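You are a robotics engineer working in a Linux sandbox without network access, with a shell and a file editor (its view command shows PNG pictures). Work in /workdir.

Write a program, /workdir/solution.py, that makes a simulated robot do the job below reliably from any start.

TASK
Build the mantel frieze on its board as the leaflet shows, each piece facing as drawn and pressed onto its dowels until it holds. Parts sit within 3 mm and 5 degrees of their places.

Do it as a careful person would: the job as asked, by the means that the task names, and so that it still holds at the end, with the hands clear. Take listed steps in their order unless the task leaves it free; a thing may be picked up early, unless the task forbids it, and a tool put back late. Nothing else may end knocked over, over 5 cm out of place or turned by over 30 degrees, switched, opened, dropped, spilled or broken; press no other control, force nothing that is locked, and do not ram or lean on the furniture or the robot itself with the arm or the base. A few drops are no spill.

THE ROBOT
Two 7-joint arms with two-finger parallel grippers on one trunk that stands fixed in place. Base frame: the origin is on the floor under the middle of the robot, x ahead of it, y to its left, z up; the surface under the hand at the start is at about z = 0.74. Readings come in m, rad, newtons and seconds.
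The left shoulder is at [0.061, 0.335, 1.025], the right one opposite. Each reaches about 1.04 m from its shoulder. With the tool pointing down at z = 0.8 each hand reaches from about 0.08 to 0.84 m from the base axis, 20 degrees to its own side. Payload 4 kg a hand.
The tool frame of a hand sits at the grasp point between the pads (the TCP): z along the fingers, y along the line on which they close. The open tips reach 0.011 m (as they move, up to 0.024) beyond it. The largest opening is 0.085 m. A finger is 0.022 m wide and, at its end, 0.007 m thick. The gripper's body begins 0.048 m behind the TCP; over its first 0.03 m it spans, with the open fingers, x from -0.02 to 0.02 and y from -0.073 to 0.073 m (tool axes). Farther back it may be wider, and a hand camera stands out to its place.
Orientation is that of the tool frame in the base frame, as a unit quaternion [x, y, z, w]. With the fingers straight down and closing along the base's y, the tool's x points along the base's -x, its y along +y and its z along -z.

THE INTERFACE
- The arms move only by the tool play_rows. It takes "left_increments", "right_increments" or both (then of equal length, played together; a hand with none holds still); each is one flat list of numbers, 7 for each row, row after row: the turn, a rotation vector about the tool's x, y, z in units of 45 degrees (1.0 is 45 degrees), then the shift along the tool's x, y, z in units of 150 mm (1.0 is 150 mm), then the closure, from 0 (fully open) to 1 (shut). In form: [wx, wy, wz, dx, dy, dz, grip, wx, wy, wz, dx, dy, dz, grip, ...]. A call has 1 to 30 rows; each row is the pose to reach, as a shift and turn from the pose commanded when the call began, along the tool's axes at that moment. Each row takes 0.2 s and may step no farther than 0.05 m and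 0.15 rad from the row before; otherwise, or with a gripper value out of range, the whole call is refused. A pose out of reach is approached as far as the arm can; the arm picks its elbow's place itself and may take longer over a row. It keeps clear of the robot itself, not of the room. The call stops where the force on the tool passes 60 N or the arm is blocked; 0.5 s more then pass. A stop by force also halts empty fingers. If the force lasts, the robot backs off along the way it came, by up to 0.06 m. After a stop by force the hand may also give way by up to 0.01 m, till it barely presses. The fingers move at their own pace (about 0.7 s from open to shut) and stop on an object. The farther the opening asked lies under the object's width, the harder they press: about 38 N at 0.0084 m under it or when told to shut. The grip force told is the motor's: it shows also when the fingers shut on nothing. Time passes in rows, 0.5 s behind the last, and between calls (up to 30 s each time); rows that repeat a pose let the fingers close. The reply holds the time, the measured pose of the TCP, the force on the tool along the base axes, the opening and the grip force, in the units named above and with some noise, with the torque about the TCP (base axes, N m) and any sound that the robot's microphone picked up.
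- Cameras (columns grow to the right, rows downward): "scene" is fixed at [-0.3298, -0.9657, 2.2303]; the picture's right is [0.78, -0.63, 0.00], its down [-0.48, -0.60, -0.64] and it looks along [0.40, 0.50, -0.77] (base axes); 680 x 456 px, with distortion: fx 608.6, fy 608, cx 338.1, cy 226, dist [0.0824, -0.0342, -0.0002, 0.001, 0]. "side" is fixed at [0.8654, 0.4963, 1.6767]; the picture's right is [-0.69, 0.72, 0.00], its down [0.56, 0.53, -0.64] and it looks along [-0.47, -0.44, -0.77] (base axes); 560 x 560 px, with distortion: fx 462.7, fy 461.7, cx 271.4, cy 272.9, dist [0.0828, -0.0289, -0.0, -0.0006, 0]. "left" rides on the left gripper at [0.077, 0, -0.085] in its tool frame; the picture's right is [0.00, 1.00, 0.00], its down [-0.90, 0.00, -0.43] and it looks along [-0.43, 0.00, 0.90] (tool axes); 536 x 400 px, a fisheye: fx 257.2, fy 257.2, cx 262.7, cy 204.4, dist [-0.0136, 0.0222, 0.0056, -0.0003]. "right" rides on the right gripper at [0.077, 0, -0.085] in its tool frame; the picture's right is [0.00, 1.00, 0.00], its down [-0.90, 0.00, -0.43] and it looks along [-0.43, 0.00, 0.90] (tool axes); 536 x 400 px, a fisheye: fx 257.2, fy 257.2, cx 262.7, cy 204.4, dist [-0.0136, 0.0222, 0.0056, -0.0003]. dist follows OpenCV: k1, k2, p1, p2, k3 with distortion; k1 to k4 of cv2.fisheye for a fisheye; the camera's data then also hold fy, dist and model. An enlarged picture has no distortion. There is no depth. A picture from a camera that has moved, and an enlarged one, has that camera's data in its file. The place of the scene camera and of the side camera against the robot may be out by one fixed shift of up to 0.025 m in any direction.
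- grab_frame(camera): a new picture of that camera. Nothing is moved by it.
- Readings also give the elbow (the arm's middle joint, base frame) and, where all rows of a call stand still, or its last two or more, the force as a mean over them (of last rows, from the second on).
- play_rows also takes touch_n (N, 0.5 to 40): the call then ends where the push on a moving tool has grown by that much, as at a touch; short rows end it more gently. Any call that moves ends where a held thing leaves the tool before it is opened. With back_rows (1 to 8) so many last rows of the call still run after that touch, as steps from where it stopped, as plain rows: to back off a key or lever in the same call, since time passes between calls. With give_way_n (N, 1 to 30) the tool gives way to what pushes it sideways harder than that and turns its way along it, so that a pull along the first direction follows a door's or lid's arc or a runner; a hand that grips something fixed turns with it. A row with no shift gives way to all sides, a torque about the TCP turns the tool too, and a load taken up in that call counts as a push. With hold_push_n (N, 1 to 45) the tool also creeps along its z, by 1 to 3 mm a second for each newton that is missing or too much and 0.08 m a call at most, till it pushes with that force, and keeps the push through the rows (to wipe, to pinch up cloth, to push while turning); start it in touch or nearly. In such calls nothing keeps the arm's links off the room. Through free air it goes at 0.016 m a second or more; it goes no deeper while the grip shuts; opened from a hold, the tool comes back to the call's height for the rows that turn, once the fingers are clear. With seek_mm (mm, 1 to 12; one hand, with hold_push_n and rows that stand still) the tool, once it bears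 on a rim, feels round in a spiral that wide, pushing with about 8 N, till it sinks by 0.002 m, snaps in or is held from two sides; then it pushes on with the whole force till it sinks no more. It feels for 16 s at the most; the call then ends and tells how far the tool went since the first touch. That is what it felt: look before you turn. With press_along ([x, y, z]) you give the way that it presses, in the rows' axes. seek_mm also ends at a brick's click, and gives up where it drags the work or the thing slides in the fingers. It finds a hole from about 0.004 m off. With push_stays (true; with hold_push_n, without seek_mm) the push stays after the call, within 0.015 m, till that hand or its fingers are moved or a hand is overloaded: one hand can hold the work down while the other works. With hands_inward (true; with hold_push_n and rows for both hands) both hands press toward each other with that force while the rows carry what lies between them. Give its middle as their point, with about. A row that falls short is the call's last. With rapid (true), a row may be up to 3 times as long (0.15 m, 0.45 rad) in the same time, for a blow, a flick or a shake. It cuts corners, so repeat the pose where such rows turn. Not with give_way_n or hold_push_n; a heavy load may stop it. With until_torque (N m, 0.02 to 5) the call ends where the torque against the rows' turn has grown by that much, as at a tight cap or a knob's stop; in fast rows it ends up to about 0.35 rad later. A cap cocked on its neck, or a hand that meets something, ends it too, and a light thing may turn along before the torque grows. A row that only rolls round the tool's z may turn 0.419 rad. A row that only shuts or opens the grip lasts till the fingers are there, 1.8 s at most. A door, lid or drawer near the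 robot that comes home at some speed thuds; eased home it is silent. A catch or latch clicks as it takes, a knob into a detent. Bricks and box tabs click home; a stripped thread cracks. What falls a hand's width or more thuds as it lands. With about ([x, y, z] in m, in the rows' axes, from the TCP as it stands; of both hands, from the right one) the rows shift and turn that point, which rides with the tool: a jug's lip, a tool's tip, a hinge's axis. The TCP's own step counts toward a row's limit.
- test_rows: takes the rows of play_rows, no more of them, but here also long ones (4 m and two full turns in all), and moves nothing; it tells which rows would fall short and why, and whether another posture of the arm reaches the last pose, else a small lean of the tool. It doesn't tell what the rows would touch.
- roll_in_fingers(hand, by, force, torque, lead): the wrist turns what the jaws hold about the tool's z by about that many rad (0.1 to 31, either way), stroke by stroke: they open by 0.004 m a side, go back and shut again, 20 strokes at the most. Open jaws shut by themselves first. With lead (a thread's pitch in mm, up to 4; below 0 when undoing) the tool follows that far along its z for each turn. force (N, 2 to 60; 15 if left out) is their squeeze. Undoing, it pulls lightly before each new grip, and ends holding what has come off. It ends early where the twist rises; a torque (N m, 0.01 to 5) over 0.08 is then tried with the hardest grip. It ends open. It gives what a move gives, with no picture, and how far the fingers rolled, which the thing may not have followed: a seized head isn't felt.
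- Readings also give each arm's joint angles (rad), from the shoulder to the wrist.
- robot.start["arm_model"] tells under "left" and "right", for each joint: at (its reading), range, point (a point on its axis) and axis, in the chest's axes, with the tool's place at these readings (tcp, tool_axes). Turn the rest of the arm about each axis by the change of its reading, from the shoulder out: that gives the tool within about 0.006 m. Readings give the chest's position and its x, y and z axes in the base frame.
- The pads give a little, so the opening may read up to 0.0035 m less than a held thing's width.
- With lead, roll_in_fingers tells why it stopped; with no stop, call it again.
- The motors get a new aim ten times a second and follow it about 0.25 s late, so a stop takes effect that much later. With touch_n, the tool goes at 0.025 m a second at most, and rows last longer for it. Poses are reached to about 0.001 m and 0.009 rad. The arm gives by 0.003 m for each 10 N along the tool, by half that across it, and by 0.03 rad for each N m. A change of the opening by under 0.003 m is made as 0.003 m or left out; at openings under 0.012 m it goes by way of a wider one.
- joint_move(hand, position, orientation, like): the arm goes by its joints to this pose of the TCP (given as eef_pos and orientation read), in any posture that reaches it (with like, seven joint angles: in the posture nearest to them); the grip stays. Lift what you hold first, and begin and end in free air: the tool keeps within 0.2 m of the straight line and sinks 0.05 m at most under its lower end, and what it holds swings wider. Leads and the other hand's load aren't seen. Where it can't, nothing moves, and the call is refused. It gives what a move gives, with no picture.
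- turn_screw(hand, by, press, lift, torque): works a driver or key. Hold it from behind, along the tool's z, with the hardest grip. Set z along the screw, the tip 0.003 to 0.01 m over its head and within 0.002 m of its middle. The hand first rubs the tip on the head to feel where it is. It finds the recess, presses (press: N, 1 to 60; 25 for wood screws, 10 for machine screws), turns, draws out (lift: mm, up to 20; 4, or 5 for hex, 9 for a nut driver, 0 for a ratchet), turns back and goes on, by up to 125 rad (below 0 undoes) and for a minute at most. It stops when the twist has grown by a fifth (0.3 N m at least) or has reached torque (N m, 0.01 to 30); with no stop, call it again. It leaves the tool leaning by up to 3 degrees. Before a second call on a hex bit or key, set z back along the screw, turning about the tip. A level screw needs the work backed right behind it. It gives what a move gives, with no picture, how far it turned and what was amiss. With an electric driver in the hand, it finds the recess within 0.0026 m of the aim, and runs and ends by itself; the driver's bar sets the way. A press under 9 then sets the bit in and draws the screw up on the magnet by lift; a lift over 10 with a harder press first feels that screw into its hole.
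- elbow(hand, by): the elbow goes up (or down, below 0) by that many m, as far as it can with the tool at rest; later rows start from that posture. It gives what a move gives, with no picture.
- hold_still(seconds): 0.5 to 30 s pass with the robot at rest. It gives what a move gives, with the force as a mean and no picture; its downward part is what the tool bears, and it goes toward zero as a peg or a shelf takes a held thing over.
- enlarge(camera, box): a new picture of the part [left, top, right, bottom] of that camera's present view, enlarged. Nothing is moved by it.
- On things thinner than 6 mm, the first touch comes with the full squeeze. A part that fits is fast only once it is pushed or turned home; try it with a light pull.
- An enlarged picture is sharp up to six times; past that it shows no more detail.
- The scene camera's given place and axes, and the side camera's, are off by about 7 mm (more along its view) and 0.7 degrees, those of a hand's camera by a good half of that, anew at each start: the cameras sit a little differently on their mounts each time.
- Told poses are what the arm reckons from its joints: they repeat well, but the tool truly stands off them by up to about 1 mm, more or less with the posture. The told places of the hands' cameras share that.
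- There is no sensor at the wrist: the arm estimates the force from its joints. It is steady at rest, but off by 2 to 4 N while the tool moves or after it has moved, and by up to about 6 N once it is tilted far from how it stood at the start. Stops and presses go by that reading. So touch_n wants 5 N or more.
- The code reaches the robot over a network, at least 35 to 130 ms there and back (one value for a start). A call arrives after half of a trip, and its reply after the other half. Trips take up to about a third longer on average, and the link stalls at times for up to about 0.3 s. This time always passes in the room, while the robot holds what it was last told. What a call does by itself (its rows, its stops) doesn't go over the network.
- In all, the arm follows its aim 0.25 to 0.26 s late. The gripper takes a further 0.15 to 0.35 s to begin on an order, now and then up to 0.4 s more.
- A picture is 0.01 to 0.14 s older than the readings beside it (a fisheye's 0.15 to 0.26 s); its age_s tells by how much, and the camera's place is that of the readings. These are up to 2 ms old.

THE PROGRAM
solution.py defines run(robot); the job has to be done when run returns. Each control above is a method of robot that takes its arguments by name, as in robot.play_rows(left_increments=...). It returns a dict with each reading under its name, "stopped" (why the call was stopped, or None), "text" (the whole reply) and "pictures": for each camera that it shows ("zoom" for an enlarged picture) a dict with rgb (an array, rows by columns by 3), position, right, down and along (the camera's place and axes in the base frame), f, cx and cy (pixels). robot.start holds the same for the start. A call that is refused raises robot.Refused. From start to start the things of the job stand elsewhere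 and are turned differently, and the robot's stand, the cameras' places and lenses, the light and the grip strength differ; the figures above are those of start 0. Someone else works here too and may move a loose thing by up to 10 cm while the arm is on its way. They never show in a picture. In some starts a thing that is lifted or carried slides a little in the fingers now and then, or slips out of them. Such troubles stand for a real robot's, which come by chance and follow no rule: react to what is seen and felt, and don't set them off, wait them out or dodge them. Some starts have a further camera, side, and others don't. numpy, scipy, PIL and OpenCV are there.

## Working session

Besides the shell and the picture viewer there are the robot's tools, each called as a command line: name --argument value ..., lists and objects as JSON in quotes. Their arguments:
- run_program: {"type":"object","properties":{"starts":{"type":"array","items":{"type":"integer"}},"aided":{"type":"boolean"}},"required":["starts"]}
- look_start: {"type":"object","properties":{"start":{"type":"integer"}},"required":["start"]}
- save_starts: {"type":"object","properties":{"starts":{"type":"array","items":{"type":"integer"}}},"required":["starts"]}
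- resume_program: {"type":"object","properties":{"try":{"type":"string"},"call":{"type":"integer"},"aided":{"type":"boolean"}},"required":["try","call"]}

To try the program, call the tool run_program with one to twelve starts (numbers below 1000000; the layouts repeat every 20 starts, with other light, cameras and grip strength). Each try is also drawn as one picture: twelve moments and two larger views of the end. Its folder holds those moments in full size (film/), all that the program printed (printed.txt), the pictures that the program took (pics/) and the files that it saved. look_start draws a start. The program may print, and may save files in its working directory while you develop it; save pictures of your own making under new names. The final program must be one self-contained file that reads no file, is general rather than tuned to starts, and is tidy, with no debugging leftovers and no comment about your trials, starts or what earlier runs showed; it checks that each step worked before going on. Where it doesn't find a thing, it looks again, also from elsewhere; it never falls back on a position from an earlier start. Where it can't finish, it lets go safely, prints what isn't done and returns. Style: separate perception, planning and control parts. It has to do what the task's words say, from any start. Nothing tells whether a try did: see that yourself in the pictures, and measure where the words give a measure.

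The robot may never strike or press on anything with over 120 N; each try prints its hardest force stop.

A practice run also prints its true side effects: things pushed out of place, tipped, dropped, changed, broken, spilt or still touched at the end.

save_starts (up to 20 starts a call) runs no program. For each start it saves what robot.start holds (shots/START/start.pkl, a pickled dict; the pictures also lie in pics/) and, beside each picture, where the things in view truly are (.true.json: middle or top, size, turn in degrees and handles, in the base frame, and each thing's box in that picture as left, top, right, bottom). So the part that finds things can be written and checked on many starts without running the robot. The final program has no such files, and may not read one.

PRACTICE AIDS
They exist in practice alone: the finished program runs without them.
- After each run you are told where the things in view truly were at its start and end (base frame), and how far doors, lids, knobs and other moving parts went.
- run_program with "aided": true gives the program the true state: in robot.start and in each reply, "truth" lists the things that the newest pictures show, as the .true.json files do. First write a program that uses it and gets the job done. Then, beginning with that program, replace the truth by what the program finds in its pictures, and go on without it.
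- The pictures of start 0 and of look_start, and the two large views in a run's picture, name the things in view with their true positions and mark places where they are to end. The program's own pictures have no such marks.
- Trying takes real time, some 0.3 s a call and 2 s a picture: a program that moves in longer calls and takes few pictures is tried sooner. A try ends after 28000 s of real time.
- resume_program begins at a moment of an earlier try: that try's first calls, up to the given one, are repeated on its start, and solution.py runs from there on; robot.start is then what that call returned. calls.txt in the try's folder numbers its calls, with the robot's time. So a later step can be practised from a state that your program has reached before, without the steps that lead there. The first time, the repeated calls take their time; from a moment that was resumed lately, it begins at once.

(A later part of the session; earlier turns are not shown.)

```bash
cd /workdir; ls; wc -l src/*; ls runs | tail -20; cat mk.sh build.sh seg.sh; cat hooks.py
```

```text
__pycache__
ba.py
ba2.py
build.sh
data
dev.py
dims.py
dims2.py
e1.py
e2.py
e3.py
e4.py
e5.py
e6.py
e7.py
e8.py
hooks.py
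hv.py
mk.sh
mont.py
pics
pr.sh
runs
rv.py
seg.sh
shots
solution.py
src
src_bak1
start0
sub.py
sv.py
t1.py
t2.py
t3.py
t4.py
t5.py
t6.py
t7.py
t8.py
top.py
v
xl2.py
xl3.py
xlib.py
    10 src/00_head.py
   196 src/10_geometry.py
   205 src/20_parts.py
    89 src/25_scene.py
   137 src/30_fit.py
    76 src/32_board.py
    26 src/34_calibrate.py
   107 src/36_survey.py
   150 src/38_pieces.py
   136 src/39_fallen.py
    92 src/39z_track.py
   105 src/40_reach.py
   300 src/45_plan.py
   125 src/60_control.py
   490 src/70_job.py
  2244 total
016_start0
017_start0
017_start1
018_start0
018_start2
018_start3
018_start4
018_start5
018_start6
019_start5
020_start1
020_start5
021_start10
021_start11
021_start12
021_start13
021_start6
021_start7
021_start8
021_start9
#!/bin/bash
# mk.sh [run call] : development build; OPT="DROPS=0.5;STOP=4" sets options
cd /workdir
if [ -n "$1" ]; then echo "RESUME=('$1',$2)" > /tmp/resume.py; else echo > /tmp/resume.py; fi
echo "$OPT" >> /tmp/resume.py
./build.sh hooks.py /tmp/resume.py
#!/bin/bash
# build.sh [extra files]: concatenates the sources
cd /workdir; cat src/*.py "$@" > solution.py; python3 -m py_compile solution.py
#!/bin/bash
# seg.sh run from to
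grep -v '^ *$' /workdir/runs/$1/printed.txt | awk -F'[][ ]' -v a=$2 -v b=$3 '$2>=a && $2<=b' | cut -c1-${4:-230}


# ---------------- development only ----------------
import pickle,time,os,traceback
np.set_printoptions(precision=4,suppress=True,linewidth=170)
def tw(T): return ' '.join(f'{v:.1f}' for v in to_twist(T)*[1e3,1e3,1e3,57.3,57.3,57.3])
class Counter:
    def __init__(s,robot): s.r=robot; s.n=0; s.start=robot.start; s.Refused=robot.Refused; s.last=robot.start; s.truth=None
    def __getattr__(s,k):
        def f(**a):
            r=getattr(s.r,k)(**a); s.n+=1
            if 'time' in r and 'left_eef_pos' in r: s.last=r
            if r.get('stopped') or r.get('heard'): log('   !',str(r.get('stopped')).replace('the force on the tool changed by as much as was asked; the commanded pose now lies on the row\'s line, as far along as the tool got','touch'),r.get('heard'))
            if k=='joint_move': log('   joint_move',a['hand'],r[a['hand']+'_joint angles'])
            return r
        return f
T0=time.time(); ROBOT=None; VIEWS=[]
def log(*a): print(f'[{ROBOT.n} {ROBOT.last["time"]:.0f}s {time.time()-T0:.0f}]',*a,flush=True)
def hook(owner,name,after=None,before=None):
    old=owner[name] if isinstance(owner,dict) else getattr(owner,name)
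    def new(*a,**k):
        if before: before(*a,**k)
        r=old(*a,**k)
        if after: after(r,*a,**k)
        return r
    owner.__setitem__(name,new) if isinstance(owner,dict) else setattr(owner,name,new)
G=globals()
def ki(k): return LEAFLET_ORDER.index(k)
def rest_i(p): return [i for i,r in enumerate(p.kind.rests) if r is p.kind.nearest_rest(p.pose)][0]
def pname(p): return f'{p.kind.name[:4]}{rest_i(p)}({p.middle[0]:.3f},{p.middle[1]:.3f},{heading(p.pose@inverse(p.kind.nearest_rest(p.pose)))/DEG:.0f}) {p.score:.2f}'+(f' ASKEW z{p.middle[2]:.3f} up{p.pose[2,:3].round(2)}' if p.askew else '')
def state(job):
    sc=job.scene
    return dict(scene=(sc.table_height,sc.table_outline,sc.board,sc.stand),focus=job.focus,
        pieces=[(ki(p.kind),p.pose,p.score,None if p.slot is None else [i for i,s in enumerate(p.kind.slots) if s is p.slot][0],p.holds,p.inspected,p.askew) for p in sc.pieces],
        arms=[{k:v for k,v in a.__dict__.items() if k not in('reach','load','lens','home')} for a in job.body.arms])
def restore(job,st):
    sc=job.scene; sc.table_height,sc.table_outline,sc.board,sc.stand=st['scene']; job.focus=st['focus']
    for k,T,score,slot,holds,insp,*rest in st['pieces']:
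        p=Piece(LEAFLET_ORDER[k],T,score); p.slot=None if slot is None else p.kind.slots[slot]; p.holds,p.inspected=holds,insp; p.askew=bool(rest and rest[0]); sc.pieces.append(p)
    for a,d in zip(job.body.arms,st['arms']): d.pop('home',0); a.__dict__.update(d)
def on_look(v,body,arm,*a,**k):
    v.call=ROBOT.n; VIEWS.append(dict(call=ROBOT.n,arm=arm.name,state=state(JOB),view=v,load=[JOB.scene.pieces.index(x.load) if x.load else None for x in body.arms]))
hook(Body,'look',on_look)
hook(G,'solve_mount',lambda r,views,fits,m,b: log('mount',tw(inverse(m)@r[0]),'board',tw(r[1]),f'rms {r[2]:.2f}',[len(f.matches[0].points)//2 for f in fits]))
hook(G,'refresh',lambda r,sc,*a,**k: log('refresh',[sum(p.kind is k for p in sc.loose) for k in LEAFLET_ORDER],', '.join(map(pname,r))))
LAST={}
hook(G,'read_profile',lambda r,p,*a: log('profile',pname(p)))
hook(G,'fit_on_table',lambda r,*a,**k: LAST.update(fit=r))
hook(G,'fit_freely',lambda r,*a,**k: LAST.update(fit=r))
hook(G,'search_window',lambda r,sc,maps,kind,c,*a: log('  window',c,r and f'{r.support:.2f} {r.evidence:.3f} {tw(r.pose)}'))
hook(G,'search',lambda r,sc,views,kind,point,rad,outward: log('SEARCH',[v.call for v in views],ki(kind),tuple(point.round(3).tolist()),tuple(outward.round(2).tolist()),'->',r and pname(r)))
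hook(G,'track',lambda r,sc,v,p: log('track',r,f'{LAST["fit"].support:.2f}',tw(inverse(LAST['p'])@LAST['fit'].pose)),lambda sc,v,p: LAST.update(p=p.pose))
hook(G,'board_in_view',lambda r,sc,v,guess,focus,*a,**k: LAST.update(b=LAST.get('b','')+' B '+tw(shift(*-focus)@r@inverse(guess)@shift(*focus))))
def on_held(r,sc,views,p,tool,search):
    d=inverse(sc.board)@r.pose; s=min(p.kind.slots,key=lambda s:abs(s[1,3]-d[1,3])); d=min((inverse(s)@d@y for y in p.kind.symmetries),key=lambda d:abs(heading(d)))
    slide=inverse(tool)@r.pose@inverse(p.pose)@tool
    if np.linalg.norm(slide[:3,3])>3*MM or turn_between(np.eye(4),slide)>3.5*DEG: SLIDES.append(ROBOT.n)
    log(f'  held {r.support:.2f} slide',tw(slide),'| at',tw(d),'|',LAST.pop('b',''))
hook(G,'locate_held',on_held)
hook(Planner,'next_move',lambda m,pl,p: m and log(f'MOVE {p.kind.name} {m.arm.name} w{m.width*1e3:.0f} tilt {tilt_of(m.start@m.hold)/DEG:.0f}/{tilt_of(m.goal@m.hold)/DEG:.0f}', 'to',m.goal[:3,3].round(3),'slot' if m.slot is not None else 'stage','q',m.arm.joints[:3]))
def on_play(r,body,arm,path,pressing=False,**k):
    m=to_twist(inverse(path[-1])@arm.pose)
    if r and not pressing and len(path)>6 and (np.linalg.norm(m[:3])>4*MM or np.linalg.norm(m[3:])>2*DEG):
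        log('   MISS',arm.name,tw(inverse(path[-1])@arm.pose),'goal',path[-1][:3,3],'z',path[-1][:3,2],'x',path[-1][:3,0],'post',np.array(arm.reach.posture(path[-1])),'q',arm.joints,ROBOT.last['text'][:220].replace('\n',' | '))
hook(Body,'play',on_play)
def on_glide(r,body,arm,goal,*a,**k):
    if k.get('pressing'): LAST['push']=LAST.get('push','')+f' {arm.pose[2,3]*1e3:.1f}:{arm.force[0]:.0f},{arm.force[1]:.0f},{arm.force[2]:.0f}'
hook(Body,'glide',on_glide)
hook(Handler,'push',lambda r,h,arm,tool: log('  push','snap' in h.body.sounds,arm.name,f'tilt {tilt_of(tool)/DEG:.0f} z0 {tool[2,3]*1e3:.1f}',LAST.pop('push','')))
hook(Handler,'pull_lightly',before=lambda h,p: SETBACKS.append((ROBOT.n,'pull test')))
hook(Handler,'release',before=lambda h,arm: log('  release',LAST.pop('push','')))
hook(Handler,'pick',lambda r,h,p,m: log(f'  picked w{m.arm.width*1e3:.1f}',m.arm.force))
def checkpoint(job,kind):
    pickle.dump(state(job),open(f'state{ROBOT.n}.pkl','wb')); log('== checkpoint',kind.name)
hook(Job,'move_one',before=checkpoint)
SETBACKS=[]; SLIDES=[]
def short(t): return t.replace('the ','').replace(' of fingers','')[:60]
hook(Setback,'__init__',lambda r,s,*a: (log('SETBACK',*a),SETBACKS.append((ROBOT.n,short(a[0])))))
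hook(GiveUp,'__init__',lambda r,s,*a: (log('GIVEUP',*a),SETBACKS.append((ROBOT.n,'GIVEUP',short(a[0])))))
RESUME=None; DROPS=0; DROP_KINDS=range(7); STOP=None
def dropping_carry(self,arm,goal,old=Handler.carry):
    k=ki(arm.load.kind)
    if k in DROP_KINDS and RNG.random()<DROPS and LAST.get('dropped')!=len(self.scene.placed):
        LAST['dropped']=len(self.scene.placed)
        path=self.planner.route(arm,goal@arm.hold); n=max(2,int(len(path)*RNG.uniform(0.35,1)))
        self.body.play(arm,path[:max(n-3,1)]); piece,arm.load=arm.load,None
        part=path[max(n-3,1):n+3]; part=straight(arm.aim,part[0],0.045)+part[1:]; rows=np.reshape(arm.rows(part),(-1,7)); rows[1:,6]=max(0,1-(arm.width+0.012)/MAX_OPENING)
        self.body._move(arm,part[-1],False,'play_rows',**{arm.name+'_increments':rows.ravel().tolist()})
        arm.opening=arm.width+0.008; self.body.glide(arm,shift(z=0.03)@arm.aim); arm.load=piece
        raise Setback('TEST DROP '+piece.kind.name[:4])
    old(self,arm,goal)
Handler.carry=dropping_carry
def run(robot):
    global ROBOT,JOB,RNG
    ROBOT=Counter(robot); RNG=np.random.default_rng()
    if RESUME:
        first=pickle.load(open(f'/workdir/runs/{RESUME[0]}/start.pkl','rb')); ROBOT.start=first; ROBOT.n=RESUME[1]
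    pickle.dump(dict(ROBOT.start),open('start.pkl','wb'))
    JOB=Job(ROBOT)
    if RESUME: restore(JOB,pickle.load(open(f'/workdir/runs/{RESUME[0]}/state{RESUME[1]}.pkl','rb')))
    if STOP: JOB.missing=lambda old=JOB.missing: old() if len(old())>18-STOP else []
    try:
        try: JOB.build()
        except GiveUp: pass
        JOB.clear_hands()
    except Exception as e: print(traceback.format_exc()[-2500:]); SETBACKS.append(('CRASH',repr(e)))
    for d in VIEWS:
        v=d.pop('view'); d.update(camera=v.camera,tool=v.tool,f=v.f,cx=v.centre[0],cy=v.centre[1],jpg=cv2.imencode('.png',v.rgb)[1])
    pickle.dump(VIEWS,open('views.pkl','wb'))
    print(' '*2800)
    log('END',sum(p.holds for p in JOB.scene.pieces),'hold;',SETBACKS,'slides',SLIDES)
```

```bash
cd /workdir; ls runs/021_start13 runs/021_start9; wc runs/021_start13/printed.txt; head -c 9000 runs/021_start13/printed.txt
```

```text
runs/021_start13:
calls.txt
film
film.png
pics
printed.txt
solution.py
start.pkl
state112.pkl
state151.pkl
state169.pkl
state220.pkl
state248.pkl
state275.pkl
state302.pkl
state329.pkl
state356.pkl
state383.pkl
state53.pkl
state80.pkl
views.pkl

runs/021_start9:
calls.txt
film
film.png
pics
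printed.txt
solution.py
start.pkl
state112.pkl
state144.pkl
state206.pkl
state235.pkl
state252.pkl
state284.pkl
state314.pkl
state365.pkl
state396.pkl
state427.pkl
state456.pkl
state499.pkl
state513.pkl
state529.pkl
state53.pkl
state545.pkl
state561.pkl
state577.pkl
state593.pkl
state609.pkl
state80.pkl
views.pkl
  177  2908 17793 runs/021_start13/printed.txt
[39 114s 63] mount -0.7 2.0 -4.5 0.1 0.1 -0.1 board 609.3 -50.1 757.7 0.1 -0.1 0.0 rms 0.46 [17, 17, 16, 23, 21]
[53 148s 86] mount -2.0 -2.9 5.1 -0.2 0.7 -0.3 board 609.7 -49.8 758.1 -0.0 -0.2 0.0 rms 0.52 [16, 17, 16, 24, 20]
[53 148s 140] refresh [4, 3, 1, 4, 1, 4, 1] corn0(0.471,-0.024,1) 1.21, roun0(0.417,-0.048,-178) 0.62, dark0(0.354,-0.073,3) 0.80, groo0(0.429,0.443,-134) 0.47, groo0(0.806,0.234,-167) 0.42, groo0(0.610,0.426,120) 0.51, groo0(0.615,0.254,91) 0.42, tall1(0.371,-0.387,-174) 0.18, tall1(0.617,-0.539,179) 0.16, tall1(0.571,-0.364,-168) 0.13, tall1(0.800,-0.299,24) 0.16, toot0(0.377,-0.503,-49) 0.36, rose0(0.448,0.257,-1) 0.19, rose0(0.417,0.344,-6) 0.17, rose0(0.519,0.347,0) 0.17, toot0(0.492,-0.362,-140) 0.25, toot0(0.613,-0.467,156) 0.22, toot0(0.714,-0.389,-162) 0.18
[53 148s 140] == checkpoint grooved block
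[55 171s 147] refresh [4, 3, 1, 4, 1, 4, 1] groo0(0.615,0.254,91) 0.56
[55 171s 148] MOVE grooved block left w48 tilt 0/0 to [0.602 0.13  0.758] slot q [-0.117  1.066 -0.567]
[57 176s 150] track True 0.75 0.1 -0.0 0.1 -0.1 -0.1 0.0
[61 183s 153]   picked w48.0 [-1.9 -0.2 -1.1]
[63 187s 157]   held 0.68 slide 0.3 -0.0 -0.2 -0.2 -0.0 -0.2 | at 0.1 -0.4 22.2 0.3 0.0 0.7 |  B 0.0 0.2 -0.2 -0.0 -0.0 -0.1
[66 190s 160]   held 0.70 slide 0.0 -0.0 -0.0 -0.0 0.1 0.0 | at -0.3 -0.3 10.3 -0.1 0.2 -0.2 |  B -0.0 0.5 0.0 -0.0 0.0 0.3
[69 193s 163]   held 0.69 slide -0.1 -0.0 0.0 0.1 0.1 0.1 | at 0.3 -0.3 1.0 -0.0 -0.4 0.2 |  B 0.1 0.1 0.1 -0.0 0.0 -0.1
[70 194s 163]   release  782.4:-1,0,6
[79 206s 169]    ! None snap
[80 208s 170]   push True left tilt 0 z0 796.7  797.3:-2,0,4 797.2:-5,2,13 795.9:-6,2,20
[80 208s 170] == checkpoint grooved block
[84 221s 177] refresh [3, 3, 1, 4, 1, 4, 1] groo0(0.610,0.426,120) 0.51
[84 221s 177] MOVE grooved block left w48 tilt 0/0 to [0.602 0.01  0.759] slot q [0.161 1.07  0.789]
[87 232s 182] track True 0.74 0.7 0.4 0.5 -0.0 -0.1 0.1
[91 238s 184]   picked w48.0 [-1.2  0.6 -2. ]
[94 244s 190]   held 0.71 slide -0.3 -0.0 0.2 -0.3 0.1 -0.1 | at 0.0 -0.2 31.0 0.0 0.3 -0.3 |  B 0.2 0.1 -0.0 -0.0 0.0 -0.1
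[97 247s 193]   held 0.72 slide 0.0 0.0 -0.0 0.1 0.2 0.0 | at 0.3 0.8 10.7 0.5 0.2 -0.1 |  B 0.4 0.0 -0.0 -0.1 -0.0 -0.2
[100 250s 196]   held 0.72 slide -0.1 0.0 0.0 -0.1 0.1 0.0 | at 0.1 -0.4 1.2 -0.0 -0.0 -0.1 |  B 0.2 0.2 -0.0 -0.1 -0.0 -0.3
[101 251s 196]   release  782.9:-4,2,6
[111 265s 204]    ! None snap
[112 266s 205]   push True left tilt 0 z0 796.6  797.0:-1,3,5 796.9:-3,5,13 796.8:-4,6,20 796.0:-4,5,24
[112 266s 205] == checkpoint grooved block
[116 280s 213] refresh [2, 3, 1, 4, 1, 4, 1] groo0(0.429,0.443,-134) 0.54
[116 280s 213] MOVE grooved block left w48 tilt 0/0 to [ 0.602 -0.11   0.759] slot q [0.417 0.712 0.888]
[119 287s 217] track True 0.77 0.3 -0.4 0.5 -0.0 -0.0 -0.0
[123 293s 221]   picked w48.0 [-0.7  0.5 -0.1]
[127 303s 232]   held 0.64 slide 0.3 0.0 -0.1 -0.1 0.2 -0.1 | at -0.8 0.8 32.0 -0.0 0.0 0.0 |  B 0.1 -0.4 -0.1 0.0 0.0 -0.1
[130 306s 235]   held 0.65 slide 0.0 0.0 0.0 0.1 0.3 -0.0 | at 0.0 0.6 10.4 -0.1 0.2 0.0 |  B 0.2 -0.5 0.1 0.0 0.0 -0.1
[133 309s 238]   held 0.67 slide 0.0 -0.0 -0.0 -0.1 -0.1 -0.0 | at 0.3 -0.4 5.9 -0.0 0.1 0.0 |  B 0.1 -0.5 0.1 0.0 0.1 -0.1
[136 312s 242]   held 0.67 slide 0.0 -0.0 -0.0 -0.0 0.1 0.1 | at 0.2 -0.1 10.2 0.0 0.1 -0.5 |  B -0.1 -0.3 0.1 0.0 0.0 -0.1
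[139 314s 245]   held 0.65 slide 0.0 -0.0 0.0 -0.0 0.1 -0.0 | at 0.2 -0.3 1.0 0.0 0.0 0.0 |  B 0.2 -0.2 0.1 0.0 0.0 -0.1
[140 316s 245]   release  787.5:-4,3,12 782.6:-1,0,5
[150 329s 253]    ! None snap
[151 331s 254]   push True left tilt 0 z0 796.8  797.3:-1,0,3 797.2:-2,1,9 797.0:-3,2,15 796.1:-5,4,21
[151 331s 254] == checkpoint grooved block
[154 337s 259] refresh [1, 3, 1, 4, 1, 4, 1] groo0(0.805,0.234,-167) 0.54
[154 337s 259] MOVE grooved block left w70 tilt 20/20 to [0.384 0.237 0.74 ] stage q [-0.047  1.059 -0.258]
[158 349s 267] track True 0.89 0.0 0.4 0.6 0.0 -0.0 -0.2
[162 356s 269]   picked w70.0 [-1.5  1.7 -2.4]
[165 362s 274]   held 0.76 slide -0.3 0.1 -1.3 -0.2 0.3 0.1 | at -218.7 105.6 17.5 -0.6 0.1 120.3 | 
[167 365s 276]   release 
[169 368s 277] == checkpoint grooved block
[171 371s 279] refresh [1, 3, 1, 4, 1, 4, 1] groo0(0.384,0.237,120) 0.54
[171 371s 279] MOVE grooved block right w48 tilt 0/0 to [ 0.602 -0.23   0.759] slot q [-1.508  0.494 -1.08 ]
[175 385s 285] track True 0.81 -0.3 0.2 0.1 -0.0 -0.0 -0.0
[179 391s 288]   picked w48.0 [ 0.9 -0.4  0.2]
[183 402s 297]   held 0.76 slide -0.4 0.2 -0.0 -0.1 -0.1 -0.1 | at 0.9 0.5 31.8 -0.2 -0.0 -0.1 |  B -0.0 -0.2 0.2 0.0 0.0 -0.0
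[186 405s 300]   held 0.77 slide 0.0 -0.0 -0.0 0.0 0.0 0.1 | at 0.3 -0.5 10.5 0.2 -0.3 0.3 |  B -0.1 -0.2 0.3 0.0 0.0 0.0
[189 408s 303]   held 0.77 slide -0.1 0.0 -0.1 0.0 0.4 0.1 | at 0.2 0.3 5.6 -0.1 0.1 0.1 |  B 0.2 -0.2 -0.8 -0.0 0.0 0.0
[192 410s 306]   held 0.78 slide 0.1 0.0 -0.3 0.2 -0.0 0.0 | at -0.9 0.2 6.7 -0.9 0.1 0.5 |  B 0.3 -0.4 0.4 0.0 0.0 -0.4
[194 413s 308]    ! stopped in row 3 (right hand): touch None
[195 413s 309]   held 0.76 slide 0.1 0.4 0.3 1.7 0.2 -0.3 | at 0.3 -0.8 11.5 -1.5 0.1 0.2 |  B -0.2 -0.6 0.0 -0.0 0.0 -0.0
[197 414s 311]   held 0.76 slide 0.0 0.1 -0.1 0.5 0.1 0.1 | at 0.3 -0.9 11.5 -1.6 0.0 0.2 |  B -0.2 -0.6 0.0 -0.0 0.0 -0.0
[199 417s 313]    ! stopped in row 3 (right hand): touch None
[200 417s 314]   held 0.78 slide -0.1 0.3 -0.2 1.2 0.2 -0.0 | at 0.3 -1.2 11.4 -1.5 0.1 0.1 |  B -0.3 -0.2 -0.0 -0.0 0.0 -0.0
[202 418s 316]   held 0.77 slide -0.0 0.1 0.0 0.3 0.1 0.1 | at 0.3 -1.4 11.3 -1.6 0.0 0.1 |  B -0.3 -0.1 0.0 0.0 0.0 0.0
[204 421s 318]    ! stopped in row 3 (right hand): touch None
[205 421s 319]   held 0.78 slide 0.0 0.3 0.5 0.9 -0.2 0.0 | at 0.6 -1.7 11.4 -1.6 0.0 -0.1 |  B -0.8 0.5 -0.0 0.0 0.0 0.1
[205 421s 319] SETBACK the grooved block does not go onto its dowels
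[207 427s 324]    ! None pop
[210 438s 332]    ! stopped in row 9 (right hand): touch None
[210 438s 332]   release  785.6:-5,-2,14 792.3:-1,-1,-2 791.8:1,-2,0 792.3:-0,-2,-1
[220 460s 344] refresh [1, 3, 1, 4, 1, 4, 1] groo0(0.520,-0.543,-0) 0.53
[220 460s 344] SEARCH [214, 216, 220] 0 (0.519, -0.543, 0.74) (0.0, 1.0, 0.0) -> None
[220 460s 344] == checkpoint grooved block
[222 464s 346] refresh [1, 3, 1, 4, 1, 4, 1] groo0(0.520,-0.543,-0) 0.62
[222 464s 346] MOVE grooved block right w48 tilt 0/0 to [ 0.601 -0.23   0.758] slot q [-0.92   1.147 -1.147]
[225 471s 350] track True 0.77 0.0 -0.2 -0.0 -0.0 0.1 0.0
[229 478s 353]   picked w48.0 [ 0.3 -0.8  0.8]
[231 482s 356]   held 0.65 slide -0.8 0.2 -0.1 0.1 -0.2 -0.0 | at -2.8 -0.4 30.2 0.0 0.2 -0.0 |  B 0.6 0.7 0.2 0.0 0.0 -0.1
[233 484s 358]    ! stopped in row 4 (right hand): touch None
[234 484s 358]   held 0.66 slide 0.2 -0.0 -0.1 0.0 -0.4 0.1 | at 0.9 0.1 19.4 0.1 0.2 0.6 |  B 0.6 0.9 0.2 0.0 0.0 -0.2
[236 488s 361]    ! stopped in row 3 (right hand): touch None
[237 488s 362]   held 0.41 slide 2.3 -0.2 -7.9 -0.3 -1.0 -0.1 | at 3.2 0.3 21.6 -0.4 0.7 0.1 |  B 0.5 1.4 0.3 0.0 0.0 -0.1
[237 488s 362] SETBACK the grooved block has slid too far in the fingers
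[240 494s 366]    ! stopped in row 9 (right hand): touch None
[240 494s 366]   release  794.7:0,0,-0
[248 507s 373] refresh [1, 3, 1, 4, 1, 4, 1] groo0(0.710,-0.497,0) 0.59
[248 507s 373] SEARCH [244, 246, 248] 0 (0.712, -0.499, 0.74) (0.0, 1.0, 0.0) -> None
[248 507s 373] == checkpoint grooved block
[250 511s 376] refresh [1, 3, 1, 4, 1, 4, 1] groo0(0.710,-0.498,0) 0.61
[250 511s 376] MOVE grooved block right w48 tilt 0/0 to [ 0.602 -0.229  0.758] slot q [-0.586  0.876 -0.569]
[252 514s 378] track True 0.79 0.1 0.3 -0.0 0.0 0.1 0.0
[256 520s 381]   picked w48.0 [ 0.4 -0.2 -0.5]
[258 524s 384]   held 0.68 slide -0.1 0.2 -0.1 0.0 0.1 0.1 | at 0.1 0.6 31.0 0.1 -0.2 -0.0 |  B 0.7 0.7 0.1 0.0 0.0 -0.1
[260 526s 386]    ! stopped in row 4 (right hand): touch None
[261 526s 387]   held 0.66 slide 0.1 -0.0 -0.1 0.0 -0.1 0.1 | at 0.4 0.1 19.2 0.1 0.1 0.0 |  B 0.6 0.9 0.2 0.0 0.0 -0.1
[263 529s 389]    ! stopped in row 3 (right hand): touch None
[264 529s 390]   held 0.42 slide 2.4 -0.0 -7.9 -0.1 -3.9 -0.2 | at 1.6 0.1 22.9 -0.3 3.4 0.1 |  B 0.9 1.7 0.1 0.0 0.0 -0.1
[264 529s 390] SETBACK the grooved block has slid too far in the fingers
[267 536s 394]    ! stopped in row 8 (right hand): touch None
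[267 536s 394]   release  795.8:2,1,0
[275 548s 402] refresh [1, 3, 1, 4, 1, 4, 1] groo0(0.711,-0.499,-1) 0.57
[275 548s 402] SEARCH [271, 273, 275] 0 (0.713, -0.498, 0.74) (0.0, 1.0, 0.0) -> None
[275 548s 402] == checkpoint grooved block
[277 552s 404] refresh [1, 3, 1, 4, 1, 4, 1] groo0(0.711,-0.499,-1) 0.61
[277 552s 404] MOVE grooved block right w48 tilt 0/0 to [ 0.603 -0.228  0.758] slot q [-0.55   0.86  -0.483]
[279 555s 406] track True 0.79 -0.1 -0.2 0.1 0.0 0.1 0.1
[283 561s 409]   picked w48.0 [ 0.3 -0.6 -1.1]
[285 565s 412]   held 0.67 slide -0.1 0.3 0.5 0.2 -0.0 -0.0 | at -0.6 0.4 30.2 0.2 0.0 0.4 |  B 0.6 0.8 0.1 0.0 -0.0 -0.0
[287 568s 414]    ! stopped in row 4 (right hand): touch None
[288 568s 415]   held 0.66 slide 0.2 0.0 -0.1 0.2 -0.5 -0.0 | at 0.3 -1
```

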